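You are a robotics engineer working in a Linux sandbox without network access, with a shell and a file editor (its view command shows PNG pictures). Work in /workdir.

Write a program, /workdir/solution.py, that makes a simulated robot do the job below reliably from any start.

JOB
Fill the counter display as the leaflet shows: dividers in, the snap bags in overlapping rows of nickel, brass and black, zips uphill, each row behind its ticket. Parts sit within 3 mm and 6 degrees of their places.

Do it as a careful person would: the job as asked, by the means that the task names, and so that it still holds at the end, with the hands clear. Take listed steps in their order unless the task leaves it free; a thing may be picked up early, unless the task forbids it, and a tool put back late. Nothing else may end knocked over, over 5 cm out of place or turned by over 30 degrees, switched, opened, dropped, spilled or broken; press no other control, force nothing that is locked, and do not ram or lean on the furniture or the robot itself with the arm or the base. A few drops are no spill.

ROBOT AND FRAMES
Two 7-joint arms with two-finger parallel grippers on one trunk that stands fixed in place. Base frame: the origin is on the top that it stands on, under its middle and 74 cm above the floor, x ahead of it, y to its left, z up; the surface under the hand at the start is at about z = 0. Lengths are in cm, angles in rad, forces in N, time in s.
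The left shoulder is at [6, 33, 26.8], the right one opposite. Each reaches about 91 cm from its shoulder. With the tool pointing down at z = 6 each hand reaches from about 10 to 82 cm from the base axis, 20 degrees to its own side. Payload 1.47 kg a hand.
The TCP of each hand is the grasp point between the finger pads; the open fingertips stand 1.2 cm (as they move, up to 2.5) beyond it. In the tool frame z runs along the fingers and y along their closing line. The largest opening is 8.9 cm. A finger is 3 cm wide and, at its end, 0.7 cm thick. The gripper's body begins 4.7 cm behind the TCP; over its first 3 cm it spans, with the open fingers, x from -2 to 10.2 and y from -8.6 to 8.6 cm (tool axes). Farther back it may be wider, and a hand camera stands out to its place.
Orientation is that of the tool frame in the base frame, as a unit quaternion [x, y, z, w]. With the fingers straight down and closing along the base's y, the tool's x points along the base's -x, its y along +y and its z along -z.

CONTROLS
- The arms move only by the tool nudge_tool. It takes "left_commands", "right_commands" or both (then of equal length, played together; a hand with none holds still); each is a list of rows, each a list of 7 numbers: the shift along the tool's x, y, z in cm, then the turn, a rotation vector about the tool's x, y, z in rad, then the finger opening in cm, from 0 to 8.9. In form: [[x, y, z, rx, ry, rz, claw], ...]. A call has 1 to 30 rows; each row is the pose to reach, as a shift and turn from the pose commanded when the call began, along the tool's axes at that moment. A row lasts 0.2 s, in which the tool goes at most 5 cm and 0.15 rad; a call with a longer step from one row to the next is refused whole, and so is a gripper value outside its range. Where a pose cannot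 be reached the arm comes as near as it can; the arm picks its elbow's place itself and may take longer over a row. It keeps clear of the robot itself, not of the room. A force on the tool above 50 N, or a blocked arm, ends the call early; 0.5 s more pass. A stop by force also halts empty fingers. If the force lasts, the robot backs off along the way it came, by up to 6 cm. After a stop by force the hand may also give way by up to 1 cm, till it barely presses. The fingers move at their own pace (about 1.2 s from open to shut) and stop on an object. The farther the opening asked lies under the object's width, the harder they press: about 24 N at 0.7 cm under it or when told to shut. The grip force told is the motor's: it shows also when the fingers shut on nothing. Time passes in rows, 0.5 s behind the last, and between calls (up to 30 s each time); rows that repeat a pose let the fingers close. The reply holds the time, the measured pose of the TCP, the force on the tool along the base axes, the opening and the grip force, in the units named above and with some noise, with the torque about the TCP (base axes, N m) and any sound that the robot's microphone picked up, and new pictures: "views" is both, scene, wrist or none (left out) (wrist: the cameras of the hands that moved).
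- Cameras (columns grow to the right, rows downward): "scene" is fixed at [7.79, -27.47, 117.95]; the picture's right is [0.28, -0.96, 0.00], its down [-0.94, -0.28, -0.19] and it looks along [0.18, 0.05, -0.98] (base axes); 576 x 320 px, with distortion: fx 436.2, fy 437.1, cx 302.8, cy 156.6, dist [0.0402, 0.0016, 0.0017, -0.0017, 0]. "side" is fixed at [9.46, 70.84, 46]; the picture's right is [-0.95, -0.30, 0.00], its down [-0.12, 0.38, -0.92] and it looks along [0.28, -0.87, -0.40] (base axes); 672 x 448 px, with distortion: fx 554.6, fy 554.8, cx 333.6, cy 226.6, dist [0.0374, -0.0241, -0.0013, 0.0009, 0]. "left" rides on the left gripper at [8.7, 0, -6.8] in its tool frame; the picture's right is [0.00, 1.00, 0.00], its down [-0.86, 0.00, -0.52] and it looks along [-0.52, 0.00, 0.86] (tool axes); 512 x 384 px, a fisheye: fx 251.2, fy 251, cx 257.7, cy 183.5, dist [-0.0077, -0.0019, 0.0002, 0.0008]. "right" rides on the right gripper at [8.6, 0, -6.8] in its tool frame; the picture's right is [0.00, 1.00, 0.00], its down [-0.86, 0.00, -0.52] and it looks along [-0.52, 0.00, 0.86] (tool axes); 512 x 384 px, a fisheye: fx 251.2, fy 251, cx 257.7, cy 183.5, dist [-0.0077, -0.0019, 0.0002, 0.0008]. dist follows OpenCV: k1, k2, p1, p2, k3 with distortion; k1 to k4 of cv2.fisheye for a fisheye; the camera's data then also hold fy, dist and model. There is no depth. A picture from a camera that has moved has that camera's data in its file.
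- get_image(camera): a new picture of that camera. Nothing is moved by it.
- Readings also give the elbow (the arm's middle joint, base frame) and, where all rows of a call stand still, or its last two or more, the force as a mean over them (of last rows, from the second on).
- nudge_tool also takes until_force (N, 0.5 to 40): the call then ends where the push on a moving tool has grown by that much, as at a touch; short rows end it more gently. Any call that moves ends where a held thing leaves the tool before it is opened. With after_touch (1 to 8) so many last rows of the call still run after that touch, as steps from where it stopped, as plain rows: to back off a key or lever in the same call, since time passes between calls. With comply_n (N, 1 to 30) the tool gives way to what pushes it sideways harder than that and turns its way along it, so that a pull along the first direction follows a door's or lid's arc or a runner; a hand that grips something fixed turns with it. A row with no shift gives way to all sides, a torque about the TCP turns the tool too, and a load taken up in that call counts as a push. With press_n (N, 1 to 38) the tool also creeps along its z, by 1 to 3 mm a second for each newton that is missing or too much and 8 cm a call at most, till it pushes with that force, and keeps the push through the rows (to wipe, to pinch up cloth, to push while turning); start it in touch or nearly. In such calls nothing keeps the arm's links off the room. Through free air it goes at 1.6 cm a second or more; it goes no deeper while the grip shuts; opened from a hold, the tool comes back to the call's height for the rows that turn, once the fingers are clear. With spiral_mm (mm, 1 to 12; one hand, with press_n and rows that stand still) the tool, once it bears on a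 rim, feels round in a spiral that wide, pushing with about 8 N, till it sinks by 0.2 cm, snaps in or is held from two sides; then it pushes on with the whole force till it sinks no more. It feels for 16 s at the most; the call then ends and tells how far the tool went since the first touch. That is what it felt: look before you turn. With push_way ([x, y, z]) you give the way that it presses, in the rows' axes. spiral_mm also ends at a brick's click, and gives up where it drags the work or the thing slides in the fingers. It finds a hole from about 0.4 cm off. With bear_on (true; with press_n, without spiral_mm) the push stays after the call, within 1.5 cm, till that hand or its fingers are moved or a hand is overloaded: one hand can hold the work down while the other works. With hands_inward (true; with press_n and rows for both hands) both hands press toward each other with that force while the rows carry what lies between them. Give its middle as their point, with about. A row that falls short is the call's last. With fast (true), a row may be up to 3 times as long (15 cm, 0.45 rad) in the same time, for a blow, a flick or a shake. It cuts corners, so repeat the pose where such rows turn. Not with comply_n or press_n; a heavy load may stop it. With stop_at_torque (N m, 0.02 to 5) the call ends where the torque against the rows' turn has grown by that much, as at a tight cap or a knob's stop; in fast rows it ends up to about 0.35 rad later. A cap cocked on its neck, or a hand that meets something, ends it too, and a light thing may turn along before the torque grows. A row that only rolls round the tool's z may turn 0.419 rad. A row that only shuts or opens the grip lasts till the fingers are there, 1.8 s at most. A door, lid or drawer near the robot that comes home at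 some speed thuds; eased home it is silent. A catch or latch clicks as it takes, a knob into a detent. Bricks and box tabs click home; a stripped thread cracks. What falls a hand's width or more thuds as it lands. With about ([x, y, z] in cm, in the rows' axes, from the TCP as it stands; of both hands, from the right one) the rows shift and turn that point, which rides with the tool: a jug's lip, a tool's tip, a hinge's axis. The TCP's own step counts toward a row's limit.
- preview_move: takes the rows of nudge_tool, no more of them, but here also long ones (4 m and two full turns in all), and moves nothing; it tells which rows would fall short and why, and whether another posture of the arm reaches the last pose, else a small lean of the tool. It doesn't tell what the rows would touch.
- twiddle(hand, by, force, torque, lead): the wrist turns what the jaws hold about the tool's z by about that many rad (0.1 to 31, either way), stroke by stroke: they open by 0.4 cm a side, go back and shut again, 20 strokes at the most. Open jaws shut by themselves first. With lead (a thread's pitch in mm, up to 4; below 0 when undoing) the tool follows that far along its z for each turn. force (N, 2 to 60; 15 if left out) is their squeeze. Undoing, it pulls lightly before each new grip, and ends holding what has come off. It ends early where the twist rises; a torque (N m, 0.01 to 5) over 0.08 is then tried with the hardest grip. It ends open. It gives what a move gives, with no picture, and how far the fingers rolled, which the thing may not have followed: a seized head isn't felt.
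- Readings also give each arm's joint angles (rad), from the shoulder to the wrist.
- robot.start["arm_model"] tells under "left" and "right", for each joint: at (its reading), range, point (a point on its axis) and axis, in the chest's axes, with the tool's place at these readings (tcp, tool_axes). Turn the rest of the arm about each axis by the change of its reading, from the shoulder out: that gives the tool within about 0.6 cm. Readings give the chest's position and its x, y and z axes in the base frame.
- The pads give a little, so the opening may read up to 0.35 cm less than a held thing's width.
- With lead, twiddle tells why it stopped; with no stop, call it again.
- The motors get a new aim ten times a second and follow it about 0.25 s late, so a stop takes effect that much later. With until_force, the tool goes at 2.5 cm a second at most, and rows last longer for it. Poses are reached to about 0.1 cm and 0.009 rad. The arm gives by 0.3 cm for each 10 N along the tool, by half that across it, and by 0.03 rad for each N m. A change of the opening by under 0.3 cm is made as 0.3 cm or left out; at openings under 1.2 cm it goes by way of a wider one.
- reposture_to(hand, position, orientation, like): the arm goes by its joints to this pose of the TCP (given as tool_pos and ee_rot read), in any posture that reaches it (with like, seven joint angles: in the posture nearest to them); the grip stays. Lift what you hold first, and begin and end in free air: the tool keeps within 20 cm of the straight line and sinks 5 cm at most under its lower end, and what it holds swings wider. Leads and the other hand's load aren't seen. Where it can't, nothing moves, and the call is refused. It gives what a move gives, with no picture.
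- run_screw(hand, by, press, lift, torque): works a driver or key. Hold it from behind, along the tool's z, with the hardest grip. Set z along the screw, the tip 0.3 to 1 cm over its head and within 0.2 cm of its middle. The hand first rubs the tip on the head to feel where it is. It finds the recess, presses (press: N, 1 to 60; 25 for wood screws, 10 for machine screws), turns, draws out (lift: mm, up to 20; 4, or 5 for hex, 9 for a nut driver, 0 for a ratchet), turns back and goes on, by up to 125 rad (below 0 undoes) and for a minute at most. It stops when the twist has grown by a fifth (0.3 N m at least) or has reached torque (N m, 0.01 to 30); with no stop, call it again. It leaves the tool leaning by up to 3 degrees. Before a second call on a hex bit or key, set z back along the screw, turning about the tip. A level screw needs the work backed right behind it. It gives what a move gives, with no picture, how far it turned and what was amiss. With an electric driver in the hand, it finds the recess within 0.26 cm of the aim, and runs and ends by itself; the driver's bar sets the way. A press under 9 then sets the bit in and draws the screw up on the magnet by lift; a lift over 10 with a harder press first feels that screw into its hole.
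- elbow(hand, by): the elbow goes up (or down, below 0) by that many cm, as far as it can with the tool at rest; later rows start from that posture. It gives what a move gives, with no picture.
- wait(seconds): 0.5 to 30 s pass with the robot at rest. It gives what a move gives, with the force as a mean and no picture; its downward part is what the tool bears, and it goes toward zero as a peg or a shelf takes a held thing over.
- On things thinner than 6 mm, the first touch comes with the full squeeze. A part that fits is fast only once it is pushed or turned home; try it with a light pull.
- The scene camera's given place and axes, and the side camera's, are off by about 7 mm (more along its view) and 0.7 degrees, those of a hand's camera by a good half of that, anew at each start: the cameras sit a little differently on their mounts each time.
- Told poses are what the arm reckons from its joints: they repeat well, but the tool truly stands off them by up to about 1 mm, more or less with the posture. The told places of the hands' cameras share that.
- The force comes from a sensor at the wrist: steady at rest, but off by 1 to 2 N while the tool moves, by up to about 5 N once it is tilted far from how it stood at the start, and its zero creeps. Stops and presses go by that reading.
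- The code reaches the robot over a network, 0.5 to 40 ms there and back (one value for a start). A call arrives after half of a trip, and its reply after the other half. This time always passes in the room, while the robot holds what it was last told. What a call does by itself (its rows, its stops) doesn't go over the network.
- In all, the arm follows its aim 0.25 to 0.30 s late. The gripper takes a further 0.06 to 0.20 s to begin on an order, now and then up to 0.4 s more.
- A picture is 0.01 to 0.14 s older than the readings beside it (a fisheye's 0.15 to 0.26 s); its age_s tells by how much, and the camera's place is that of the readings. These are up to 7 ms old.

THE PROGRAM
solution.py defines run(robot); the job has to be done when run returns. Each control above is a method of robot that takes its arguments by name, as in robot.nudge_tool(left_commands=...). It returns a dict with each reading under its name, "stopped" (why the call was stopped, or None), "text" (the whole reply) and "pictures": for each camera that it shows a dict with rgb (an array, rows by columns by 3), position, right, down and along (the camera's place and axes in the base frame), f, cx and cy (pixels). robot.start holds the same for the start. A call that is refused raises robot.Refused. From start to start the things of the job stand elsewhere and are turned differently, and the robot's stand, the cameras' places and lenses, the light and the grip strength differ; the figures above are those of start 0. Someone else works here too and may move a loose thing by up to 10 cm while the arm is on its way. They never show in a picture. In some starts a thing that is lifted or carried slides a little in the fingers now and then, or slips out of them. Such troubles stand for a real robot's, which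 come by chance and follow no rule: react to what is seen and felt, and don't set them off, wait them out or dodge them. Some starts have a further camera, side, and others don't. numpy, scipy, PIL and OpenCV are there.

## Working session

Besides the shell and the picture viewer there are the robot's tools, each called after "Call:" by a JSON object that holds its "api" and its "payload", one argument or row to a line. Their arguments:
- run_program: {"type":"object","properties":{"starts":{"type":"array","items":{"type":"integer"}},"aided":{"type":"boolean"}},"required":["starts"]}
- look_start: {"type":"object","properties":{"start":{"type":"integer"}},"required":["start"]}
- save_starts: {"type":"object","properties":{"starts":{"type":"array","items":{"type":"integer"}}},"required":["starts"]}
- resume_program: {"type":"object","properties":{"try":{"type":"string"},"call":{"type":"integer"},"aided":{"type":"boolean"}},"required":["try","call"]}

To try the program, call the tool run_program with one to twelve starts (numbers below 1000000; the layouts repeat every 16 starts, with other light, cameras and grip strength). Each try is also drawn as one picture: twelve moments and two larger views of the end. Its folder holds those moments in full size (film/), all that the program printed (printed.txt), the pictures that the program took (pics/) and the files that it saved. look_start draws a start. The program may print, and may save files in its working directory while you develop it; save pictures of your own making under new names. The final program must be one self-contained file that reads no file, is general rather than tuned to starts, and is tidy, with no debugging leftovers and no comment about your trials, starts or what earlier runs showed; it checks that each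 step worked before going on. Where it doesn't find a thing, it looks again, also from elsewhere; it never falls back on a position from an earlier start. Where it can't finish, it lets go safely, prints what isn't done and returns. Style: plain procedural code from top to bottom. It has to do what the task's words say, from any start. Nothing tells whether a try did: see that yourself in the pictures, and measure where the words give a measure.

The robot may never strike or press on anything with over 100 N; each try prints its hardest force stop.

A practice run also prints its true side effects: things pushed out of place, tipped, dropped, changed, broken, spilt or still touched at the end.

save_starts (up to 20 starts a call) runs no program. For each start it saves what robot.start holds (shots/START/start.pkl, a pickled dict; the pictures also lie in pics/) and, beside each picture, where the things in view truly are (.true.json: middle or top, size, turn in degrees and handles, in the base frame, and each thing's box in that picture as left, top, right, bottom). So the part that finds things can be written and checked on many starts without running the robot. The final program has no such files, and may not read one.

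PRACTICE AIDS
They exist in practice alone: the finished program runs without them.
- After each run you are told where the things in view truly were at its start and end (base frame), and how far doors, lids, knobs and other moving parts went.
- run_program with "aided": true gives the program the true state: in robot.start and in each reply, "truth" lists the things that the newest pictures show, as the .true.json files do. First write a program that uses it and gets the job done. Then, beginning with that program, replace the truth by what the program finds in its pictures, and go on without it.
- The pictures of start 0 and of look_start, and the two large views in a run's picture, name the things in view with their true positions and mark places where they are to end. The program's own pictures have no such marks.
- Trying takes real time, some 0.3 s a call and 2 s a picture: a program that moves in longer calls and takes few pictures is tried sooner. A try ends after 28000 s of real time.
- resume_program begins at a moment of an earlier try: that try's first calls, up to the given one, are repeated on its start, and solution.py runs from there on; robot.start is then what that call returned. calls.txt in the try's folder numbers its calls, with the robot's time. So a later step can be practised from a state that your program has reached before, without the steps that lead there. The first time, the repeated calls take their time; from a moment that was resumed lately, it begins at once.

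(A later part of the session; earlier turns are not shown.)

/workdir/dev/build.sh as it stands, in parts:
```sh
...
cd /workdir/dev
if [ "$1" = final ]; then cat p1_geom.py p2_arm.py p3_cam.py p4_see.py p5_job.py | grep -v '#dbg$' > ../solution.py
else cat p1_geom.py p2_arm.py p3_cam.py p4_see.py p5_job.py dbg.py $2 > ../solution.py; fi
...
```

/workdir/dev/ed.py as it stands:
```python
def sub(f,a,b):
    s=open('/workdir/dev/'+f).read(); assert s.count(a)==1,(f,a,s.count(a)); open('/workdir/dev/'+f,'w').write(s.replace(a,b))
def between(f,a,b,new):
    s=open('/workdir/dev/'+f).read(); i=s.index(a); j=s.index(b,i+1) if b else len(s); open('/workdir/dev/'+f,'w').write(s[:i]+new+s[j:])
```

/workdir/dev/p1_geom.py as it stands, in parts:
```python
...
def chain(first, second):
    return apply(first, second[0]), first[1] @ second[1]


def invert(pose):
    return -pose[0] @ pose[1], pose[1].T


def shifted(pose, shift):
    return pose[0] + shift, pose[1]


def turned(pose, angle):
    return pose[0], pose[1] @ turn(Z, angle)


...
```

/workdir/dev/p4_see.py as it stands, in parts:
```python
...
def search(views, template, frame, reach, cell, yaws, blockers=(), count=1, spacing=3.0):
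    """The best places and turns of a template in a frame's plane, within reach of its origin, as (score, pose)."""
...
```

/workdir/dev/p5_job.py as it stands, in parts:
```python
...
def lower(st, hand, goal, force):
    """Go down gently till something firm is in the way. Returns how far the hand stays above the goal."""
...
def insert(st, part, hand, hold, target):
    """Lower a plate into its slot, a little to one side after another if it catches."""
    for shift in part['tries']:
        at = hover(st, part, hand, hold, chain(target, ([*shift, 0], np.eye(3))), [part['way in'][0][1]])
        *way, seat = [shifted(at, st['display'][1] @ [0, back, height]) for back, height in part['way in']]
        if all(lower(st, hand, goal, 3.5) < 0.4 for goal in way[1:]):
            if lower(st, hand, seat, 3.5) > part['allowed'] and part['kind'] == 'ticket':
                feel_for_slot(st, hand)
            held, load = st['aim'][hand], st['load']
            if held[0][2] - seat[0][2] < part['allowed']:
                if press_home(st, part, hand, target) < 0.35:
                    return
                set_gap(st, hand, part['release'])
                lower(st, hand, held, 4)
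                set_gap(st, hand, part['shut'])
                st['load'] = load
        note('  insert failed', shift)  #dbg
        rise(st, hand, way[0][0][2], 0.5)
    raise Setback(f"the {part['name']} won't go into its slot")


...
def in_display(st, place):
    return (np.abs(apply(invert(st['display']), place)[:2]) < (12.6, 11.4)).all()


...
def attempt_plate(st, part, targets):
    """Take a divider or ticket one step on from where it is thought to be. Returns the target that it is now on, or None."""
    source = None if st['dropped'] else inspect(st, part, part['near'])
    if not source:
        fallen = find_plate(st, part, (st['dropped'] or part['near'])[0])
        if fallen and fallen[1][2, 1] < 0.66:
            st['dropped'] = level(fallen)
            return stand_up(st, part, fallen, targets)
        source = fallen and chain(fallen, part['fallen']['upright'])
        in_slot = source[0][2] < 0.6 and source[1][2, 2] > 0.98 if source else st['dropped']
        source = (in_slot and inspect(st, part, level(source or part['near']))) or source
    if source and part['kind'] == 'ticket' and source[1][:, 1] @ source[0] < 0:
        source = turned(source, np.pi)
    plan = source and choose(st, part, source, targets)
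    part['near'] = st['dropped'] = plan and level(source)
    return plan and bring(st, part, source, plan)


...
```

```bash
cd /workdir; grep -v 'plate?' runs/045_start108/notes.txt | sed -n '122,146p;262,294p' | cut -c1-170; sed -n 325,361p dev/p4_see.py
```

```text
[46|363] guesses brass bag ['0.91 (20,-32)']
[47|368]   pile 0.70 [ 19.91 -32.01   0.00] err [-0.04 -1.00] 1.5
[47|368]   flap 0.050 0.004 shine 0.83
[48|373] REFUSED reposture_to it found no way there; nothing moved [ 0.76 -0.32  0.00  2.68  0.34  1.14 -2.57] [-1.13 -0.72  0.79  2.91 -2.50 -0.90  2.57] [ 19.91 -32.01 
[48|377] REFUSED reposture_to it found no way there; nothing moved [-0.20 -0.52  0.41  2.80 -1.07  0.11 -0.01] [-1.13 -0.72  0.79  2.91 -2.50 -0.90  2.57] [ 19.91 -32.01 
[48|379] REFUSED reposture_to it found no way there; nothing moved [-0.66 -0.62  0.59  2.86 -1.78 -0.39  1.27] [-1.13 -0.72  0.79  2.91 -2.50 -0.90  2.57] [ 19.91 -32.01 
[48|381] REFUSED reposture_to it found no way there; nothing moved [-0.90 -0.68  0.69  2.89 -2.13 -0.64  1.91] [-1.13 -0.72  0.79  2.91 -2.50 -0.90  2.57] [ 19.91 -32.01 
[48|383] SETBACK the right hand can't get there
[48|383]   route 2 [ 0.98  0.70 -1.42  2.44 -2.50 -1.21 -0.63]
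[49|390]   pile 0.73 [ 19.76 -32.04   0.00] err [-0.12 -0.87] 2.5
[49|390]   flap 0.058 0.001 shine 0.83
[49|394]   route 2 [-1.35 -0.10  0.00  1.85  0.00  1.38 -1.21]
[49|402]   route 2 [1.33 0.88 0.00 1.05 0.10 1.28 0.95]
[49|405] REFUSED reposture_to it found no way there; nothing moved [-0.64  0.05  0.55  0.96  0.04  1.67 -1.00] [1.33 0.88 0.00 1.05 0.10 1.28 0.95] [ 20.03 -32.14  11.78]
[49|407] REFUSED reposture_to it found no way there; nothing moved [ 0.34  0.46  0.28  1.00  0.07  1.48 -0.02] [1.33 0.88 0.00 1.05 0.10 1.28 0.95] [ 20.03 -32.14  11.78]
[49|408] REFUSED reposture_to it found no way there; nothing moved [0.82 0.67 0.16 1.03 0.07 1.38 0.47] [1.33 0.88 0.00 1.05 0.10 1.28 0.95] [ 20.03 -32.14  11.78]
[49|410] REFUSED reposture_to it found no way there; nothing moved [1.06 0.78 0.09 1.03 0.08 1.34 0.71] [1.33 0.88 0.00 1.05 0.10 1.28 0.95] [ 20.03 -32.14  11.78]
[49|410] REFUSED reposture_to it found no way there; nothing moved [1.06 0.78 0.09 1.03 0.08 1.34 0.71] [ 0.96  0.99  0.70  1.04 -0.48  1.34  1.21] [ 20.03 -32.14  11.78]
[49|411] REFUSED reposture_to it found no way there; nothing moved [ 1.02  0.88  0.38  1.04 -0.18  1.34  0.95] [ 0.96  0.99  0.70  1.04 -0.48  1.34  1.21] [ 20.03 -32.14 
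[49|411]   route 2 [ 1.68  0.99 -0.70  1.02  0.67  1.40  0.72]
[49|411] REFUSED reposture_to it found no way there; nothing moved [ 1.02  0.88  0.38  1.04 -0.18  1.34  0.95] [ 1.33  0.85 -0.14  0.84  0.38  1.37  0.76] [ 21.27 -36.00 
[49|413] REFUSED reposture_to it found no way there; nothing moved [1.17 0.87 0.12 0.94 0.10 1.36 0.86] [ 1.33  0.85 -0.14  0.84  0.38  1.37  0.76] [ 21.27 -36.00  22.67]
[49|413] REFUSED reposture_to it found no way there; nothing moved [1.17 0.87 0.12 0.94 0.10 1.36 0.86] [1.33 0.88 0.00 1.05 0.10 1.28 0.95] [ 20.03 -32.14  11.78]
[49|413] SETBACK the left hand can't get there
[49|413]   route 2 [-1.35 -0.10  0.00  1.85 -0.00  1.38  0.29]
[64|678] brass ticket at [ 33.59 -40.22   0.00] plan right [ 0.00  0.00 -1.00] [-0.26 -0.48  0.00  2.83  0.00  0.79  1.30]
[65|682]   plate 1.00 5 [ 33.52 -40.22   0.00] err [0.02 0.02] -0.1
[65|688]   gripped 0.2 18.8 [0.2, -0.4, -0.2]
[66|695]   held 1.00 3 [-0.12 -0.02  0.00] [ 0.00 -0.00 -0.12] 0.2 TRUE [-0.04  0.09 -0.02] tilt 0
[66|695]   display 1.00 [ 38.87 -17.64   0.02] 86.77
[67|697]   held 1.00 3 [-0.08 -0.02  0.00] [ 0.01 -0.00 -0.15] 0.2 TRUE [-0.03  0.04  0.03] tilt 0
[67|697]   display 0.92 [ 38.80 -17.54   0.05] 86.3
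[67|700]   lower short 1.10 [0.4, -0.4, -0.1]
[67|702]   lower short 0.97 [0.9, -0.8, -1.2]
[67|702]   spiral [-0.26 -0.36 -0.96] 18.299999999999955
[67|728]   lower short -0.00 [0.3, -0.1, 0.2]
[67|728]   stands high by -0.80
[67|729] SETBACK the brass ticket has fallen over
[71|745]   fallen [ 49.09 -18.47   2.65] up [ 0.03 -0.01  1.00] normal [-1.00  0.09  0.03] [([49.2, -18.5, 2.4], 86.0, 0)]
[72|750] brass ticket at [ 49.03 -18.44   0.47] plan right [ 0.00  0.00 -1.00] [0.32 0.11 0.00 2.23 0.03 0.83 1.95]
[73|757]   plate 1.00 5 [ 49.09 -18.45   0.47] err [0.04 0.12] -0.7
[73|762]   lower short 0.17 [0.1, -0.1, 0.2]
[73|763]   gripped 0.2 19.5 [2.7, -0.5, -0.3]
[74|771]   held 1.00 4 [ 0.22 -0.02 -0.00] [-0.02  0.00 -0.13] 0.2 TRUE [-0.03  0.03 -0.45] tilt 0
[74|771]   display 0.95 [ 38.55 -17.72   0.01] 85.36
[75|773]   held 1.00 4 [ 0.19 -0.02 -0.00] [-0.02  0.00 -0.16] 0.2 TRUE [ 0.05  0.02 -0.43] tilt 1
[75|773]   display 0.96 [ 38.55 -17.71   0.04] 85.26
[75|777]   lower short 1.60 [0.2, -0.4, 0.3]
[75|778]   lower short 1.60 [0.2, -0.3, 0.0]
[75|778] STOP nudge_tool stopped in row 2 (right hand): it sank and bears again, or is held from two sides; the commanded pose is now the measured one
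[75|778]   spiral [-0.01  0.32 -1.11] 5.699999999999932
[75|789]   lower short 0.78 [0.0, -0.2, 0.8]
[75|790]   lower short 0.77 [0.4, 0.2, 1.6]
[75|790]   stands high by -0.03
[76|794]   display 0.87 [ 38.60 -17.72   0.03] 85.55
[76|794]   TRUE [  0.01 -10.43   2.40] yaw -180 tilt 0
[76|794] guesses black ticket []
[82|816] sweep (0, 0) []
def fallen_plate(rim, colour, layer, sign):
    """The looks of a plate's face, in a frame with y toward its top edge and z out of that face."""
    starts = np.c_[rim, np.zeros(len(rim))]
    ways = np.roll(starts, -1, 0) - starts
    edges = np.vstack([edge(start + 0.05 * way, start + 0.95 * way, sign * np.cross(Z, way) / length, layer,
                            round(np.sqrt(6 * length)))
                       for start, way, length in zip(starts, ways, np.linalg.norm(ways, axis=1))])
    border, inward = (edges[:, :3] + edges[:, 3:6]) / 2, sign * edges[:, 6:9]
    return {'pattern': pattern(*[(border + d * inward, colour, 0.5 * np.sign(d)) for d in (-0.8, -0.22, 0.22, 0.8)]),
            'edges': edges, 'squeeze': 0.5, 'upright': ((starts[0, 1] - 0.35) * Y, turn(X, -np.pi / 2))}


def divider():
    top = np.vstack([top_edges([(-9.7, -2.6, 3.2), (-1.3, 1.3, 5.0), (2.6, 9.7, 3.2)], -0.15)]
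                    + 5 * [edge([10 * end, -0.08, 3.2], [10 * end, 0.08, 3.2], -end * X, LIGHT, 1) for end in (-1, 1)])
    sides = [edge([3 * end, 0.15 * side, 3.2], [9.7 * end, 0.15 * side, 3.2], -side * Y, GLARE, 10)
             for end in (-1, 1) for side in (-1, 1)]
    beside = np.r_[DIVIDER_TOP + 0.9 * Y, DIVIDER_TOP - 0.9 * Y]
    within, beyond = (corners((-b, -a, a, b), (0,), (3.2,)) for a, b in ((9.4, 9.8), (10.3, 10.8)))
    rim = [(-10, -1.45), (10, -1.45), (10, 1.45), (2.3, 1.45), (1.6, 3.25), (-1.6, 3.25), (-2.3, 1.45), (-10, 1.45)]
    pinches = [(abs(x) / 8, grip_on(heading, 0, (x, 0, -0.6), fingertip(2.8)))
               for x in (-8, -5.5, 5.5, 8) for heading in (0, np.pi)]
    tab = np.r_[corners((-2.4, 2.4), (-0.3, 0.3), (3.2,)), corners((-1.7, 1.7), (-0.3, 0.3), (5.05,))]
    return {'name': 'divider', 'kind': 'divider', 'finish': None,
            'fallen': {**fallen_plate(rim, WHITE, LIGHT, 1), 'span': 2.8, 'give': 0.25, 'pinches': pinches},
            'pattern': pattern((DIVIDER_TOP, WHITE, 0.8), (beside, WHITE, -1.2), (within, WHITE, 0.5), (beyond, WHITE, -0.5)),
            'yaws': degrees(0, 178, 2), 'look': (21, -0.45, (0.35, -0.35)),
            'edges': top, 'top edges': top, 'held edges': np.vstack(sides + 7 * [DIVIDER_ENDS]), 'seen from above': X + Y,
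            'grips': [(4 * abs(pitch), grip_on(heading, pitch, (0.7 * np.cos(heading), 0, 2.95)))
                      for heading in (0, np.pi) for pitch in (0, -0.2, 0.2, -0.4)],
            'open': (2.0, 1.7), 'shut': 0.0, 'widths': (0.245, 0.42), 'release': 1.4, 'camera floor': 6.2, 'lead': 0, 'aside': 0,
            'way in': ((-0.2, 5.3), (-0.2, 4.5), (-0.2, 2.9), (0.08, 2.9), (0.03, -0.15)), 'allowed': 0.7, 'top': 5.0,
            'tries': ((0, 0), (0.15, 0), (-0.15, 0), (0, 0.1), (0, -0.1), (0.3, 0), (-0.3, 0)),
            'points': corners(np.linspace(-10, 10, 7), (0,), (0.4, 3.2)),
            'solids': [solid(corners((-10, 10), (-0.3, 0.3), (0.4, 3.25))), solid(tab)]}
```

```bash
cd /workdir; cp -r dev dev_bak12; cd dev; cat > e35.py <<'E'
from ed import *
sub('p5_job.py', """            if lower(st, hand, seat, 3.5) > part['allowed'] and part['kind'] == 'ticket':
""", """            sag = at[0][2] - chain(chain(st['display'], target), invert(hold))[0][2]
            if lower(st, hand, shifted(seat, -max(sag, 0) * Z), 3.5) > part['allowed'] and part['kind'] == 'ticket':
""")
sub('p5_job.py', """    if source and part['kind'] == 'ticket' and source[1][:, 1] @ source[0] < 0:
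        source = turned(source, np.pi)
""", """    if source and part['kind'] == 'ticket':
        rearward = st['display'][1][:, 1] if in_display(st, source[0]) else source[0]
        source = source if source[1][:, 1] @ rearward > 0 else turned(source, np.pi)
""")
E
python e35.py; cat p1_geom.py p3_cam.py; cat build.sh
```

```text
"""Fill the counter display: dividers, three tiers of snap bags from the back, then the tickets.

Lengths are in cm and angles in rad. A pose is a pair (position, rotation matrix).
The display's frame has x to the right, y uphill and z up, seen from its ticket side.
"""
from itertools import product

import cv2
import numpy as np
from scipy import ndimage
from scipy.optimize import least_squares
from scipy.spatial import ConvexHull
from scipy.spatial.distance import cdist
from scipy.spatial.transform import Rotation

HANDS = ('left', 'right')
FINISHES = ('nickel', 'brass', 'black')
X, Y, Z = np.eye(3)
TABLE = np.zeros(3), np.eye(3)

# The display.
LANE_X = {'nickel': -8.26, 'brass': 0.0, 'black': 8.26}
SLOT_X = 4.136
SLOPE = np.arctan(0.409)
RAMP_Y = (-9.36, -3.53, 2.30, 11.05)
STRIP_Y = (-4.02, 1.83, 10.40)
FLOOR_Z, WALL_Z = 0.4, 2.8
POCKET_Y, POCKET_Z = -10.61, 1.56


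# ---------------------------------------------------------------- geometry

def turn(axis, angle):
    x, y, z = axis
    k, angle = np.array([[0, -z, y], [z, 0, -x], [-y, x, 0]]), np.asarray(angle)[..., None, None]
    return np.eye(3) + np.sin(angle) * k + (1 - np.cos(angle)) * k @ k


def rotvec(rot):
    return Rotation.from_matrix(rot).as_rotvec()


def rotmat(vector):
    angle = np.linalg.norm(vector)
    return turn(vector / angle, angle) if angle > 1e-12 else np.eye(3)


def wrap(angle, period=2 * np.pi):
    return (angle + period / 2) % period - period / 2


def flat_pose(x, y, yaw, z=0.0):
    return np.array([x, y, z], float), turn(Z, yaw)


def yaw_of(rot):
    return np.arctan2(rot[1, 0], rot[0, 0])


def apply(pose, points):
    return np.asarray(points, float) @ pose[1].T + pose[0]


def chain(first, second):
    return apply(first, second[0]), first[1] @ second[1]


def invert(pose):
    return -pose[0] @ pose[1], pose[1].T


def shifted(pose, shift):
    return pose[0] + shift, pose[1]


def turned(pose, angle):
    return pose[0], pose[1] @ turn(Z, angle)


def apart(a, b):
    return np.hypot(a[0] - b[0], a[1] - b[1])


def tool_down(heading, pitch=0.0):
    """Fingers down, the camera looking toward heading; pitch swings the fingers that way too."""
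    return turn(Z, heading) @ turn(Y, -pitch) @ np.diag([-1.0, 1.0, -1.0])


def corners(xs, ys, zs):
    return np.array([[x, y, z] for x in xs for y in ys for z in zs], float)


def solid(points):
    """The planes of the convex hull of the points."""
    return np.unique(ConvexHull(points).equations.round(6), axis=0)


def placed(pose, planes):
    normals = planes[:, :3] @ pose[1].T
    return np.c_[normals, planes[:, 3] - normals @ pose[0]]


def distances(points, solids):
    """How far a cloud of points, or each of several clouds, keeps from each solid."""
    return [(points @ s[:, :3].T + s[:, 3]).max(-1).min(-1) for s in solids]


def clearance(points, solids):
    return min(distances(np.atleast_2d(points), solids), default=99.0)


def hidden(eye, points, solids):
    """Which points have one of the solids between them and the eye."""
    way = eye - points
    reach = np.linalg.norm(way, axis=-1)
    way = way / reach[..., None]
    out = np.zeros(points.shape[:-1], bool)
    for s in solids:
        rate = way @ s[:, :3].T
        rate = np.where(np.abs(rate) < 1e-9, 1e-9, rate)
        t = -(points @ s[:, :3].T + s[:, 3]) / rate
        enter = np.maximum(np.where(rate < 0, t, -1e9).max(-1), 0)
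        leave = np.minimum(np.where(rate > 0, t, 1e9).min(-1), reach)
        out |= leave > enter + 0.06
    return out


# ---------------------------------------------------------------- cameras

def make_view(picture):
    axes = Rotation.from_matrix(np.stack([picture['right'], picture['down'], picture['along']], 1)).as_matrix()
    camera = np.array(picture['position'], float), axes
    return {'rgb': np.ascontiguousarray(picture['rgb']), 'told': camera, 'camera': camera, 'hand': None,
            'focal': np.array([picture['f'], picture.get('fy', picture['f'])]),
            'centre': np.array([picture['cx'], picture['cy']]), 'fisheye': picture.get('model') == 'fisheye',
            'dist': np.r_[picture.get('dist', []), np.zeros(5)]}


def remount(view, mount):
    """Apply a hand camera's mounting error (shift and turn in its own axes) to a view."""
    view['camera'] = chain(view['told'], (mount[:3], rotmat(mount[3:])))
    return view


def snap(st, hand):
    """A picture from a hand's camera, once the arm has come to rest."""
    settle(st, hand, st['robot'].wait(seconds=0.5), st['aim'][hand])
    view, tool = make_view(st['robot'].get_image(camera=hand)['pictures'][hand]), pose_now(st, hand)
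    view.update(hand=hand, gap=gap_now(st, hand), tool=tool, told=chain(tool, st['lens'][hand]))
    st['view'] = remount(view, st['mount'][hand])
    return view


def project(view, points):
    q = (points - view['camera'][0]) @ view['camera'][1]
    k = view['dist']
    if view['fisheye']:
        r = np.hypot(q[..., 0], q[..., 1]) + 1e-12
        angle = np.arctan2(r, q[..., 2])
        a2 = angle * angle
        xy = q[..., :2] * (angle * (1 + a2 * (k[0] + a2 * (k[1] + a2 * (k[2] + a2 * k[3])))) / r)[..., None]
    else:
        a, b = (np.clip(q[..., i] / np.maximum(q[..., 2], 1e-3), -1.2, 1.2) for i in (0, 1))
        r2 = a * a + b * b
        s = 1 + r2 * (k[0] + r2 * (k[1] + r2 * k[4]))
        xy = np.stack([a * s + 2 * k[2] * a * b + k[3] * (r2 + 2 * a * a),
                       b * s + k[2] * (r2 + 2 * b * b) + 2 * k[3] * a * b], -1)
    return view['centre'] + view['focal'] * xy


def sample(image, pixels, fill=0):
    pixels = np.asarray(pixels, np.float32)
    flat = pixels.reshape(-1, pixels.shape[-2], 2)
    out = cv2.remap(image, flat[..., 0], flat[..., 1], cv2.INTER_LINEAR, borderValue=fill)
    return out.reshape(pixels.shape[:-1] + image.shape[2:])


def open_pixels(view):
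    """1 where the picture shows the room, 0 outside the lens's circle and where the hand itself is."""
    if 'open' not in view:
        height, width = view['rgb'].shape[:2]
        mask = np.zeros((height, width), np.uint8)
        mask[2:-2, 2:-2] = 1
        if view['hand']:
            rows, cols = np.mgrid[:height, :width]
            mask[np.hypot(cols - width / 2, rows - height / 2) > 0.485 * width] = 0
            g, tip = view['gap'] / 2, fingertip(view['gap'])
            parts = [corners((-2, 0, 2.4), np.linspace(-6, 6, 7), (-4.4, -7))]
            for side in (-1, 1):
                parts.append(corners((-1.8, 1.9), (side * (g - 0.15), side * (g + 1.05)), (tip + 0.15, tip - 6)))
                parts.append(np.r_[corners((-1.8, 2.1), (side * (g - 0.6), side * (g + 1.8)), (tip - 3.7, tip - 7)),
                                   corners((-1.5, 1.8), (side * (g + 5),), (tip - 5.6, tip - 8))])
            for part in parts:
                outline = project(view, apply(view['tool'], part)).astype(np.float32)
                cv2.fillConvexPoly(mask, cv2.convexHull(outline).round().astype(np.int32), 0)
        view['open'] = mask.astype(np.float32)
    return view['open']


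def look_pose(st, hand, target, distance, heading, pitch):
    """The tool's pose that puts the target a little above the picture's middle, clear of the fingers."""
    rot = tool_down(heading, pitch)
    eye, axes = st['lens'][hand]
    return np.asarray(target, float) - rot @ (eye + distance * axes @ [0, -0.12, 1]), rot


def look(st, hand, target, distance, headings=None, pitch=-0.45):
    """Picture the target from the easiest of the headings. Returns the view, or None."""
    headings = np.arange(8) * np.pi / 4 if headings is None else headings
    gap, here = gap_now(st, hand), joints_now(st, hand)
    for lean in (pitch, pitch + 0.35, pitch + 0.7):
        options = []
        for heading in headings:
            pose = look_pose(st, hand, target, distance, heading, lean)
            pose[0][2] = max(pose[0][2], CARRY_FLOOR + 2.5 if st['surveyed'] else HIGH)
            found = postures(st, hand, [pose], gap)
            if found:
                options.append((min(o[0] + effort(o[1], here) for o in found), pose, found))
        for _, pose, found in sorted(options, key=lambda o: o[0])[:3]:
            if travel(st, hand, pose, found):
                return snap(st, hand)
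    return None


#!/bin/bash
cd /workdir/dev
if [ "$1" = final ]; then cat p1_geom.py p2_arm.py p3_cam.py p4_see.py p5_job.py | grep -v '#dbg$' > ../solution.py
else cat p1_geom.py p2_arm.py p3_cam.py p4_see.py p5_job.py dbg.py $2 > ../solution.py; fi
python3 -c "import ast;src=open('/workdir/solution.py').read();exec(compile(src,'s','exec'),{})" && wc -l ../solution.py
```

```bash
cd /workdir/dev; sed -n '1,324p;388,470p' p4_see.py
```

```text
# ---------------------------------------------------------------- finding things in pictures

# Layers of a picture: four measures, then colour classes that run from 0 to 1.
LIGHT, HAZE, TINT, GLARE, BLUE, YELLOW, GREY, WOOD, WHITE, DARK, BARE = range(11)


def ramp(values, low, high):
    return np.clip((values - low) / (high - low), 0, 1)


def layers(view):
    """The picture's colours, judged against the wood (its warmest common tint) so that light and colour cast drop out."""
    if 'layers' not in view:
        rgb = cv2.GaussianBlur(view['rgb'].astype(np.float32), (0, 0), 0.6)
        tint = np.log((rgb[..., 2] + 6) / (rgb[..., 0] + 6))
        lit = (open_pixels(view) > 0) & (rgb.sum(2) > 120) & (rgb.max(2) < 250)
        counts, bins = np.histogram(tint[lit], 160, (-1.5, 0.1))
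        counts = ndimage.gaussian_filter1d(counts.astype(float), 3)
        tint -= bins[np.argmax((counts >= ndimage.maximum_filter1d(counts, 21)) & (counts >= 0.18 * counts.max()))]
        table = rgb[lit & (np.abs(tint) < 0.06)]
        wood = np.median(table, axis=0) if len(table) > 200 else np.array([155.0, 124.0, 84.0])
        haze = rgb[..., 2] / wood[2] - rgb[..., 0] / wood[0]
        grey = ramp(tint, 0.15, 0.35) * ramp(tint, 0.85, 0.7)
        yellow = ndimage.grey_closing(ramp(haze, -0.02, -0.12) * ramp(tint, -0.05, -0.25), 5)
        glare = cv2.GaussianBlur((view['rgb'][..., 0] / wood[0]) ** 2.2, (0, 0), 0.6)
        light = 0.7 * np.sqrt(rgb.sum(2) / wood.sum())
        blue, wooden = ramp(tint, 0.8, 0.95), ramp(np.abs(tint), 0.3, 0.17)
        dark = np.maximum(ndimage.grey_closing(ramp(light, 0.58, 0.3) * ramp(tint, -0.2, -0.06), 5) * (1 - blue),
                          grey * ramp(ndimage.grey_opening(light, 5), 0.7, 0.55))
        busy = ndimage.grey_closing(ndimage.gaussian_gradient_magnitude(np.log(light + 0.02), 1.0), 9)
        view['layers'] = np.array([light, 0.5 * haze, 0.4 * tint, 0.3 * glare, blue, yellow, grey, wooden,
                                   ramp(haze, 0.1, 0.5) * grey, dark, wooden * ramp(busy, 0.018, 0.01)], np.float32)
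    return view['layers']


def values_at(view, layer, points):
    """A layer's values at points of the room; nan where the picture doesn't show them."""
    pixels = project(view, points)
    return np.where(sample(open_pixels(view), pixels) > 0.99, sample(layers(view)[layer], pixels), np.nan)


def pattern(*groups):
    """A template from groups of (points, layer, weight of the whole group)."""
    return (np.vstack([g[0] for g in groups]), np.concatenate([[g[1]] * len(g[0]) for g in groups]),
            np.concatenate([[g[2] / len(g[0])] * len(g[0]) for g in groups]))


def outline(half_x, half_y, z, step):
    xs, ys = (np.linspace(-h, h, int(2 * h / step) + 2) for h in (half_x, half_y))
    return np.r_[corners(xs, (-half_y, half_y), (z,)), corners((-half_x, half_x), ys[1:-1], (z,))]


def search(views, template, frame, reach, cell, yaws, blockers=(), count=1, spacing=3.0):
    """The best places and turns of a template in a frame's plane, within reach of its origin, as (score, pose)."""
    points, kinds, weights = template
    pad = int(np.hypot(points[:, 0], points[:, 1]).max() / cell) + 2
    xs, ys = (cell * np.arange(-int(r / cell) - pad, int(r / cell) + pad + 1) for r in np.broadcast_to(reach, 2))
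    coarse = apply(frame, np.stack(np.broadcast_arrays(xs[::4, None], ys[None, ::4], 2.0), -1))
    clear = [cv2.resize((~hidden(v['camera'][0], coarse, blockers)).astype(np.float32), (len(ys), len(xs)))
             for v in views]
    maps = {}
    for z in np.unique(points[:, 2]):
        grid = apply(frame, np.stack(np.broadcast_arrays(xs[:, None], ys[None, :], z), -1))
        totals, shares = dict.fromkeys(kinds[points[:, 2] == z], 0.0), 0.003
        for view, free in zip(views, clear):
            pixels = project(view, grid).astype(np.float32)
            nearness = (30 / np.linalg.norm(grid - view['camera'][0], axis=-1)) ** 3
            share = (sample(open_pixels(view), pixels) * free * nearness).astype(np.float32)
            shares = shares + share
            for kind in totals:
                totals[kind] = totals[kind] + share * sample(layers(view)[kind], pixels)
        maps.update({(z, kind): total / shares for kind, total in totals.items()})
    rows, cols = len(xs) - 2 * pad, len(ys) - 2 * pad
    best, best_yaw = np.full((rows, cols), -9.0, np.float32), np.zeros((rows, cols))
    for yaw in yaws:
        score = np.zeros((rows, cols), np.float32)
        steps = (points @ turn(Z, yaw).T / cell).round().astype(int) + pad
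        for (i, j, _), z, kind, weight in zip(steps, points[:, 2], kinds, weights):
            score += np.float32(weight) * maps[z, kind][i:i + rows, j:j + cols]
        best_yaw[score > best] = yaw
        best = np.maximum(best, score)
    found = []
    for _ in range(count):
        i, j = np.unravel_index(np.argmax(best), best.shape)
        found.append((float(best[i, j]), chain(frame, flat_pose(xs[pad + i], ys[pad + j], best_yaw[i, j]))))
        best[np.hypot(np.arange(rows)[:, None] - i, np.arange(cols) - j) * cell < spacing] = -9
    return found


def match(views, template, shifts, rots):
    """How well a template of one layer fits the pictures at each of many poses above the table."""
    points, kinds, weights = template
    cloud = points @ rots.transpose(0, 2, 1) + shifts[:, None]
    values = np.array([values_at(view, kinds[0], cloud) for view in views])
    mean = np.nansum(values, 0) / np.maximum(np.isfinite(values).sum(0), 2)
    return mean @ weights + np.minimum(cloud[:, weights > 0, 2].min(1) + 0.1, 0)


def search_space(views, template, place, spread, dice, blockers):
    """Poses, turned any way, at which a flat template fits several pictures near a place; the best first.

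    Random poses at points of the template's colour climb uphill, while the poor and the crowded ones drop out."""
    spots = (place + spread * dice.normal(size=(400, 500, 3))) * [1, 1, 0] + dice.uniform(0, 6, (400, 500, 1)) * Z
    colour = np.nan_to_num([values_at(view, template[1][0], spots) for view in views], nan=0.4).mean(0)
    colour *= np.min(distances(spots[:, :, None], blockers), 0) > 0
    shifts = dice.choice(spots[colour >= min(0.55, np.quantile(colour, 0.998))], 12000)
    yaw, roll, spin = dice.uniform(-np.pi, np.pi, (3, len(shifts)))
    rots = turn(Z, yaw) @ turn(X, roll) @ turn(Z, np.pi / 2 * (spin > 2))
    scores, arms = match(views, template, shifts, rots), np.abs(template[0]).max(0)[[1, 0, 0]]
    for keep, size in zip(np.geomspace(900, 100, 120).astype(int), np.geomspace(0.9, 0.07, 120)):
        merits = scores - apart(shifts.T, place) / 50
        order = np.argsort(-merits)[:4 * keep]
        crowd = np.tril(cdist(shifts[order], shifts[order]) < 1.5).sum(1)
        best = order[np.argsort(0.06 * np.log(crowd) - merits[order])[:keep]]
        shifts, rots, scores = shifts[best], rots[best], scores[best]
        steps = dice.normal(size=(keep, 6)) * size * (dice.random((keep, 6)) < 0.5)
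        tries = shifts + steps[:, :3], rots @ Rotation.from_rotvec(steps[:, 3:] / arms).as_matrix()
        new = match(views, template, *tries)
        better = new > scores
        shifts[better], rots[better], scores[better] = tries[0][better], tries[1][better], new[better]
    found = []
    for i in np.argsort(apart(shifts.T, place) / 50 - scores):
        if scores[i] > 0.3 and all(np.linalg.norm(shifts[i] - pose[0]) > 1.5 for pose in found):
            found.append((shifts[i], rots[i] @ turn(Y, np.pi * (rots[i][2, 2] < 0))))
    return found


def degrees(low, high, step):
    return np.radians(np.arange(low, high + step / 2, step))


def edge(a, b, across, layer, pieces, band=0.0, seen_from=(0, 0, 0)):
    """A straight edge that is brighter toward across or, with band, a dark (below 0: bright) stripe that half wide."""
    ends = np.linspace(a, b, pieces + 1)
    return np.array([[*ends[i], *ends[i + 1], *across, *seen_from, layer, band] for i in range(pieces)], float)


def measure(view, pose, edges, reach, blockers):
    """Where a picture shows the edges: their middles, the pixels found, the pixel normals and the contrasts."""
    middle, eye = (edges[:, :3] + edges[:, 3:6]) / 2, view['camera'][0]
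    facing = (((apply(invert(pose), eye) - middle) * edges[:, 9:12]).sum(1) > 1.3) | ~edges[:, 9:12].any(1)
    points = apply(pose, np.linspace(edges[:, :3], edges[:, 3:6], 7, axis=1))
    line = project(view, points)
    seen = (sample(open_pixels(view), line) > 0.99) & ~hidden(eye, points, blockers)
    along = line[:, -1] - line[:, 0]
    length = np.linalg.norm(along, axis=1)
    normal = along[:, ::-1] * [-1, 1] / (length[:, None] + 1e-9)
    scale = ((project(view, apply(pose, middle + 0.1 * edges[:, 6:9])) - line[:, 3]) * normal).sum(1) / 0.1
    use = facing & seen[:, 1:-1].all(1) & (length > 0.8) & (np.abs(scale) > 2.5)
    if not use.any():
        return np.zeros((0, 3)), np.zeros((0, 2)), np.zeros((0, 2)), np.zeros(0)
    line, normal = line[use], (normal * np.sign(scale)[:, None])[use]
    used, layer = np.unique(edges[use, 12].astype(int), return_inverse=True)
    band, index = edges[use, 13], np.arange(use.sum())
    half, steps = np.maximum(np.abs(scale[use] * band), 0.9), np.arange(-reach, reach + 0.01, 0.25)
    image = np.dstack(layers(view)[used])

    def rise_at(offset, sign):
        ends = []
        for side in (1, -1):
            spots = line[:, :, None] + (steps + offset[:, None] + side)[:, None, :, None] * normal[:, None, None]
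            spots = spots.astype(np.float32).reshape(len(index), -1, 2)
            values = cv2.remap(image, spots[..., 0], spots[..., 1], cv2.INTER_CUBIC, borderMode=cv2.BORDER_REPLICATE)
            ends.append(values.reshape(len(index), 7, len(steps), -1).mean(1))
        return sign[:, None] * (ends[0] - ends[1])[index, :, layer]

    stripe = (rise_at(half, np.sign(band)) + rise_at(-half, -np.sign(band))) / 2
    response = np.where(band[:, None] == 0, rise_at(0 * half, np.ones(len(index))), stripe)
    top = np.argmax(response, 1)
    k = np.clip(top, 1, len(steps) - 2)
    before, peak, after = (response[index, k + d] for d in (-1, 0, 1))
    offset = steps[k] + 0.25 * np.clip((before - after) / (2 * (before - 2 * peak + after) - 1e-9), -1, 1)
    return middle[use], line[:, 3] + offset[:, None] * normal, normal, np.where(top == k, peak, 0)


def fit(views, first, edges, reaches, slack, blockers=(), own=()):
    """Fit a thing's edges to pictures; slack is how far each of its six coordinates is likely to be off.

    Returns the pose, the share of the edges in sight that agree with it, and their number."""
    values, slack, pose = np.zeros(6), np.array(slack, float), first

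    def misses(values):
        pose = chain(first, (values[:3], rotmat(values[3:])))
        return pose, np.concatenate([((project(view, apply(pose, middle)) - pixel) * normal).sum(1)
                                     for view, (middle, pixel, normal, _) in zip(views, found)])

    def cost(values):
        miss = misses(values)[1][strong] / width
        return np.r_[np.sign(miss) * np.sqrt(np.log1p(miss ** 2)) * max(width / 0.3, 1), values / slack]

    for reach in reaches:
        found = [measure(view, pose, edges, reach, [*blockers, *(placed(pose, s) for s in own)]) for view in views]
        strong, width = np.concatenate([f[3] for f in found]) > 0.025, reach / 5
        if strong.sum() < 3:
            return pose, 0.0, 0
        values = least_squares(cost, values, x_scale=slack, max_nfev=10).x
        pose, miss = misses(values)
    agree = strong & (np.abs(miss) < 1)
    return pose, agree.mean(), int(agree.sum())


# ---------------------------------------------------------------- the display and the leaflets

def ramp_z(tier, y):
    return FLOOR_Z + (y - RAMP_Y[tier]) * np.tan(SLOPE)


def display_edges():
    rows = []
    for side in (-1, 1):
        x = side * SLOT_X
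        for tier, (near, far, pieces) in enumerate([(-7, -3.9, 3), (-1.2, 1.9, 3), (4.6, 10.2, 5)]):
            rows.append(edge([x, near, ramp_z(tier, near)], [x, far, ramp_z(tier, far)], X, LIGHT, pieces, 0.205))
        rows.append(edge([side * 12.56, -9, 3.32], [side * 12.56, 8, 3.32], -side * X, HAZE, 10, 0, -side * X))
    for x in LANE_X.values():
        for tier, y in enumerate(STRIP_Y):
            z = ramp_z(tier, y)
            rows.append(edge([x - 3.3, y, z], [x + 3.3, y, z], [0, -0.93, -0.37], LIGHT, 4))
        mouth = np.array([x, POCKET_Y, POCKET_Z])
        rows.append(edge(mouth - 2.6 * X, mouth + 2.6 * X, Y, LIGHT, 4, 0.24))
        rows.append(edge(mouth + [-3.2, -0.68, 0], mouth + [3.2, -0.68, 0], Y, HAZE, 4, 0, 5 * Y))
        for end in (-X, X):
            rows.append(edge(mouth + 3.11 * end - 0.12 * Y, mouth + 3.11 * end + 0.12 * Y, end, LIGHT, 1))
            rows.append(edge(mouth + 3.57 * end - 0.5 * Y, mouth + 3.57 * end + 0.5 * Y, -end, LIGHT, 1, 0, end / 3))
    rows.append(edge([-12, 11.38, 4.51], [12, 11.38, 4.51], -Y, HAZE, 12, 0, -Y))
    rows.append(edge([-12, -11.35, 0], [12, -11.35, 0], Z, HAZE, 12, 0, -Y))
    return np.vstack(rows)


def display_solids():
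    boxes = [((-12.45, 12.45), (-11.3, 11.3), (0, 0.35)), ((-12.45, 12.45), (11.1, 11.3), (0, 4.45)),
             ((-12.45, 12.45), (-9.5, -9.3), (0, 2.6)), ((-12.45, -12.25), (-9.5, 11.3), (0, 3.25)),
             ((12.25, 12.45), (-9.5, 11.3), (0, 3.25))]
    ramps = [[[x, y, z] for x in (-12.2, 12.2) for y in RAMP_Y[k:k + 2] for z in (0, ramp_z(k, y) - 0.05)]
             for k in range(3)]
    return [solid(corners(*box)) for box in boxes] + [solid(np.array(points)) for points in ramps]


DISPLAY_EDGES, DISPLAY_SOLIDS = display_edges(), display_solids()
DISPLAY_PATTERN = pattern((outline(11.7, 10.4, 3.0, 2.0), BLUE, 1), (outline(13.6, 12.4, 3.0, 2.0), BLUE, -1))
LEAFLET = solid(np.array([[x, y, z] for x in (-22.5, 22.5) for y, z in ((-10.7, 0), (4.5, 27.5), (10, 0))]))
LEAFLET_PATTERN = pattern(
    (corners(np.linspace(-20, 20, 15), (-8.8,), (0.5,)), WOOD, -0.4),
    (np.array([[x, -9.4 + 0.553 * z, z] for x in (-20, -10, 0, 10, 20) for z in (4, 9, 16, 24)]), WOOD, -0.6),
    (corners(np.linspace(-20, 20, 15), (-10.8,), (0.5,)), WOOD, 0.6),
    (np.array([[x, -9.4 + 0.553 * z, z] for x in (-22.2, 22.2) for z in (0.5, 4, 9)]), WOOD, 0.4))
FLAT = (1, 1, 0.1, 0.003, 0.003, 0.1)
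FREE = (1, 1, 0.5, 0.02, 0.02, 0.1)


def solids_of(parts, frame=TABLE):
    """The solids of parts that are given as (part, pose in the frame)."""
    return [placed(chain(frame, pose), piece) for part, pose in parts for piece in part['solids']]


def fit_display(st, view, guess, reaches, slack=FLAT, blockers=()):
    """The display's pose and how well it agrees with the picture."""
    pose, share, count = fit([view], guess, DISPLAY_EDGES, reaches, slack, [*st['stand'], *blockers],
                             DISPLAY_SOLIDS + solids_of(st['done']))
    return pose, share if count >= 12 else 0.0


def spot_display(st, view, centre, blockers=()):
    """Search a picture for the display; once it has parts in it, it is taken to face as before. Returns its pose, or None."""
    found = search([view], DISPLAY_PATTERN, flat_pose(*centre[:2], 0), 16, 0.3, degrees(0, 178, 2), (), 3, 1.5)
    reach = np.clip(250 / np.linalg.norm(view['camera'][0] - centre), 6, 12)
    rounds = [[turned(rough, k * np.pi / 2) for k in range(4)] for score, rough in found if score > 0.3]
    for roughs in rounds + [[st['display']]] * bool(st['display']):
        fits = [fit_display(st, view, rough, (reach, reach, 4, 2), FREE, blockers) for rough in roughs
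                if not st['done'] or rough[1][:, 1] @ st['display'][1][:, 1] > 0.5]
        pose, share = max(fits, key=lambda f: f[1])
        if share > 0.7:
            return pose
    return None


def level(pose):
    return flat_pose(*pose[0][:2], yaw_of(pose[1]))


def calibrate(st, hand, sightings):
    """Work out a hand camera's mounting error from the display's poses in several pictures."""
    seen = [(view['told'], chain(invert(view['camera']), pose)) for view, pose in sightings]

    def misses(values):
        mount, display = (values[:3], rotmat(values[3:6])), invert(flat_pose(*values[6:]))
        gaps = [chain(display, chain(chain(told, mount), local)) for told, local in seen]
        return np.concatenate([values[:3] / 0.3, values[3:6] / 0.006, values[9:] / 0.05]
                              + [np.r_[shift / 0.06, rotvec(rot) / 0.003] for shift, rot in gaps])

    last = sightings[-1][1]
    values = least_squares(misses, np.r_[np.zeros(6), last[0][:2], yaw_of(last[1]), 0], loss='soft_l1', f_scale=3).x
    st['mount'][hand], st['display'] = values[:6], flat_pose(*values[6:9])


# ---------------------------------------------------------------- the parts

COLOUR = {'nickel': GREY, 'brass': YELLOW, 'black': GREY}
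PILE_INSIDE = np.r_[outline(1.9, 2.5, 1.0, 0.8), outline(0.9, 1.3, 1.0, 1.2)]
PILE_AROUND = outline(2.9, 3.5, 1.0, 0.8)
PILE_RIM = {colour: pattern(*[(outline(2.3 + d, 2.93 + d, 0.9, 0.3), colour, -0.5 * np.sign(d))
                              for d in (-0.3, -0.12, 0.12, 0.3)]) for colour in (GREY, YELLOW)}
FLAP_INSIDE = np.r_[corners(np.linspace(-2, 2, 11), (4.8,), (0.9,)), corners((-2.2, 2.2), np.r_[3.5:4.8:5j], (0.9,))]
FLAP_AROUND = np.r_[corners(np.linspace(-2, 2, 11), (5.6,), (0.9,)), corners((-2.95, 2.95), np.r_[3.5:4.8:5j], (0.9,))]
DIVIDER_TOP = np.r_[corners(np.r_[-9.6:-2.6:8j, 2.6:9.6:8j], (0,), (3.2,)), corners(np.r_[-1.2:1.2:4j], (0,), (5.0,))]
DIVIDER_ENDS = np.vstack([edge([10 * end, -0.08, 3.2], [10 * end, 0.08, 3.2], -end * X, GLARE, 1) for end in (-1, 1)])
TICKET_RIM = (-3, -1.83), (3, -1.83), (3, 1.83), (-3, 1.83)
TICKET_WORD = corners(np.linspace(-2.3, 2.3, 30), np.linspace(0.65, 1.2, 4), (0,))
TICKET_MARGINS = corners((-2.5, -2.3, 2.3, 2.5), (-0.3, -0.1, 0.1), (0,))
TICKET_FACE = corners(np.linspace(-2.6, 2.6, 7), (0,), (2.4, 3.1, 3.8))
TICKET_AROUND = np.r_[corners(np.linspace(-2.6, 2.6, 5), (-1.2, 1.2), (3.1,)), corners((-3.7, 3.7), (0,), (2.4, 3.1, 3.8))]


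def top_edges(stretches, band):
    """The top of an upright plate as a stripe seen from above, from its stretches as (from, to, height)."""
    return np.vstack([edge([a, 0, z], [b, 0, z], Y, LIGHT, round((b - a) / 1.1), band) for a, b, z in stretches])


def grip_on(heading, pitch, tip, reach=2.35):
    """The tool's pose in a part's frame, from the lowest point of the fingertips."""
    rot = tool_down(heading, pitch)
    return np.array(tip, float) + 1.5 * abs(np.sin(pitch)) * Z - reach * rot[:, 2], rot


            'solids': [solid(corners((-3.3, 3.3), (-0.4, 0.4), (0.4, 4.1)))]}


def bag(finish, tier=0):
    """Beside the dividers' tabs, the fingers must lean toward the bag's foot for the knuckles to stay clear."""
    colour = COLOUR[finish]
    leans = (0.19, 0.36, 0.52) if tier else (0.19, 0.36, 0.52, 0.75, 0)
    pinches = [(abs(y) + 2 * abs(skew), grip_on(side * np.pi / 2 + skew, 0, (0, y, -0.7), fingertip(4.8)))
               for side in (1, -1) for y in (0, -1.3, 1.3) for skew in (0, -0.3, 0.3)]
    rings = [(outline(2.3 + d, 2.93 + d, 0, 0.6), colour, -0.5 * np.sign(d)) for d in (-0.7, -0.2, 0.2, 0.6)]
    return {'name': finish + ' bag', 'kind': 'bag', 'finish': finish, 'tier': tier,
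            'fallen': {'pattern': pattern(*rings), 'span': 4.8, 'give': 0.75, 'squeeze': 1.0, 'pinches': pinches},
            'pattern': pattern((PILE_INSIDE, colour, 1), (PILE_AROUND, colour, -1)),
            'yaws': degrees(0, 170, 10), 'look': (18, -0.45, (0.8, 1.57, 2.35)),
            'grips': [(12 * (lean - 0.19) ** 2, grip_on(side * np.pi / 2, -side * lean, (0, 0, 0.25), 2.3))
                      for side in (1, -1) for lean in leans],
            'open': (6.8, 5.7), 'shut': 4.15, 'widths': (4.35, 5.4), 'release': 5.4, 'camera floor': 6.2, 'lead': 1.0, 'aside': 0,
            'seen from above': X, 'points': corners((-2.6, 2.6), (-3.3, 1, 5.5), (0, 1.8)),
            'solids': [solid(corners((-2.6, 2.6), (-3.3, 3.6), (-0.1, 1.8)))]}


def shine(views, pose, inside, around, percentile):
    """How bright a part is against what lies around it."""
    ratios = []
    for view in views:
        part, rest = (values_at(view, LIGHT, apply(pose, points)) for points in (inside, around))
        if np.isfinite(part).mean() > 0.6 and np.isfinite(rest).mean() > 0.3:
            ratios.append((np.nanpercentile(part, percentile) / np.nanmedian(rest)) ** 2)
    return np.median(ratios) if ratios else np.nan


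def wrong_finish(part, views, pose):
    """Nickel and black share a tint; they differ in brightness."""
    if part['finish'] not in ('nickel', 'black'):
        return False
    if part['kind'] == 'bag':
        bright = shine(views, pose, PILE_INSIDE, outline(3.1, 3.7, 1.0, 0.8), 70) / 0.68
    else:
        bright = shine(views, pose, TICKET_FACE, TICKET_AROUND, 50) / 0.42
    return bright < 1 if part['finish'] == 'nickel' else bright > 1


def flap(view, pose):
    """How clearly the clear film of a zip flap stands out beyond the pile's +y end."""
    steps = values_at(view, HAZE, apply(pose, FLAP_INSIDE)) - values_at(view, HAZE, apply(pose, FLAP_AROUND))
    return np.nanmedian(steps) if np.isfinite(steps).sum() > 7 else np.nan


def lettering(views, pose):
    """How much ink a ticket has where its big word belongs, and how pale the ground of that word is."""
    inks = []
    for view in views:
        word, margins = (values_at(view, LIGHT, apply(pose, points)) for points in (TICKET_WORD, TICKET_MARGINS))
        way = view['camera'][0] - pose[0]
        if np.isfinite(word.sum() + margins.sum()) and abs(way @ pose[1][:, 2]) > 0.3 * np.linalg.norm(way):
            inks.append((word.std() / word.mean(), np.median(margins) ** 2 / word.mean()))
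    return np.mean(inks, 0) if inks else np.zeros(2)


def fit_plate(part, views, rough):
    """A fallen plate's exact pose near a rough one, as (how sure that is, pose). A slot may hide its foot."""
    edges, upright = part['fallen']['edges'], abs(rough[1][2, 1]) > 0.9
    if upright:
        rough = turned(rough, np.pi * (rough[1][2, 1] < 0))
        edges = edges[apply(rough, edges[:, :3] + edges[:, 3:6])[:, 2] - rough[0][2] > -2.0]
    pose, share, count = fit(views, rough, edges, (7, 4, 2) if upright else (4, 3, 2), (0.3, 0.5, 0.3, 0.15, 0.08, 0.08))
    if part['kind'] == 'ticket':
        (ink, pale), blank = lettering(views, pose), 0 if upright else lettering(views, turned(pose, np.pi))[0]
        if blank > ink:
            pose = turned(pose, np.pi)
            (ink, pale), blank = lettering(views, pose), ink
        note('  plate? %.2f %d' % (share, count), pose[0], pose[1][:, 1], 'ink %.3f %.3f %.2f' % (ink, blank, pale)) if share > 0.4 else 0  #dbg
        share *= ramp(ink - blank, 0, 0.04) * ((pale < 0.33 + 0.22 * pose[1][2, 2]) == (part['finish'] == 'black'))
    else: note('  plate? %.2f %d' % (share, count), pose[0], pose[1][:, 1]) if share > 0.4 else 0  #dbg
    return share * (count >= 12), pose


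def fit_pile(view, part, rough, reach, swing_degrees):
    """A pile's exact pose near a rough one, as (score, pose)."""
    yaws = degrees(-swing_degrees, swing_degrees, 1.0)
    return search([view], PILE_RIM[COLOUR[part['finish']]], rough, reach, 0.05, yaws)[0]
```

```bash
cd /workdir; grep -n "def truth_in_display" -A22 dev/dbg.py; python - <<'E'
import glob,re,numpy as np
E={}
for f in sorted(glob.glob('runs/0[234]*_start*/notes.txt')):
    cur=None
    if int(f[5:8])<27: continue
    for l in open(f):
        m=re.search(r'\] (\w+ ticket|divider|\w+ bag) at',l)
        if m: cur=m.group(1)
        m=re.search(r'\]   TRUE \[([^\]]*)\] yaw (-?\d+) tilt (\d+)',l)
        if m and cur and 'bag' in cur:
            p=np.array([float(x) for x in re.findall(r'-?[\d.]+',m.group(1))])
            x={'n':-8.25,'r':0,'l':8.25}[cur[0] if cur[0]=='n' else cur[1]]
            ty=np.array([6.55,0.75,-5.05]); k=np.argmin(abs(ty-p[1]))
            if abs(p[0]-x)<1 and abs(p[1]-ty[k])<1: E.setdefault((cur,k),[]).append((p[0]-x,p[1]-ty[k],int(m.group(2))))
for k,v in sorted(E.items()):
    v=np.array(v); print(k,len(v),'mean',v.mean(0).round(2),'sd',v.std(0).round(2),'max',abs(v).max(0).round(2))
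E
```

```text
22:def truth_in_display(part, spot):
23-    T = _match(part); D = [t for t in TR['last'] if t['name'] == 'counter display']
24-    if not T or not D: return ''
25-    D = level(truth_pose(D[0]))
26-    if abs(wrap(yaw_of(D[1]) - yaw_of(TR['st']['display'][1]))) < 0.02: D = flat_pose(*D[0][:2], yaw_of(TR['st']['display'][1]))
27-    t = min(T, key=lambda t: apart(apply(invert(D), t['centre']), spot[0])); d = chain(invert(D), truth_pose(t))
28-    return '%s yaw %.0f tilt %s' % (d[0], np.degrees(yaw_of(d[1])), t['tilt'])
29-def truth_held(part, expected):
30-    T = _match(part)
31-    if not T: return ''
32-    mid = apply(expected, {'divider': [0, 0, 2.7], 'ticket': [0, 0, 2.2], 'bag': [0, 1.0, 0.9]}[part['kind']])
33-    t = min(T, key=lambda t: np.linalg.norm(np.array(t['centre']) - mid))
34-    return '%s tilt %s' % ((np.array(t['centre']) - mid) @ expected[1], t['tilt'])
35-def watch(st):
36-    TR['st'] = st; robot = st['robot']; TR['t0'] = time.time()
37-    def wrapm(name):
38-        f = getattr(robot, name)
39-        def g(**k):
40-            try: r = f(**k)
41-            except robot.Refused as e:
42-                note('REFUSED', name, str(e)[:60], joints_now(st, k['hand']) if 'hand' in k else '', np.array(k.get('like', [])), np.array(k.get('position', []))); raise
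43-            if r.get('stopped') and 'as was asked' not in r['stopped']: note('STOP', name, r['stopped'][:200])
44-            for l in r.get('text', '').split('\n'):
('black bag', np.int64(0)) 8 mean [-0.03  0.04 -0.12] sd [0.1  0.06 0.93] max [0.18 0.13 2.  ]
('black bag', np.int64(1)) 8 mean [-0.02  0.02  0.12] sd [0.05 0.05 0.6 ] max [0.08 0.1  1.  ]
('black bag', np.int64(2)) 8 mean [0.02 0.03 0.  ] sd [0.04 0.07 0.5 ] max [0.1  0.12 1.  ]
('brass bag', np.int64(0)) 8 mean [-0.03 -0.01 -0.12] sd [0.05 0.05 0.6 ] max [0.12 0.07 1.  ]
('brass bag', np.int64(1)) 8 mean [-0.    0.01  0.12] sd [0.03 0.05 0.6 ] max [0.04 0.06 1.  ]
('brass bag', np.int64(2)) 8 mean [0.02 0.01 0.12] sd [0.06 0.03 0.33] max [0.11 0.05 1.  ]
('nickel bag', np.int64(0)) 8 mean [-0.02 -0.01  0.  ] sd [0.07 0.09 0.5 ] max [0.19 0.23 1.  ]
('nickel bag', np.int64(1)) 8 mean [-0.01 -0.01 -0.25] sd [0.05 0.08 0.66] max [0.07 0.18 1.  ]
('nickel bag', np.int64(2)) 8 mean [0.04 0.   0.12] sd [0.06 0.07 0.6 ] max [0.13 0.14 1.  ]
```

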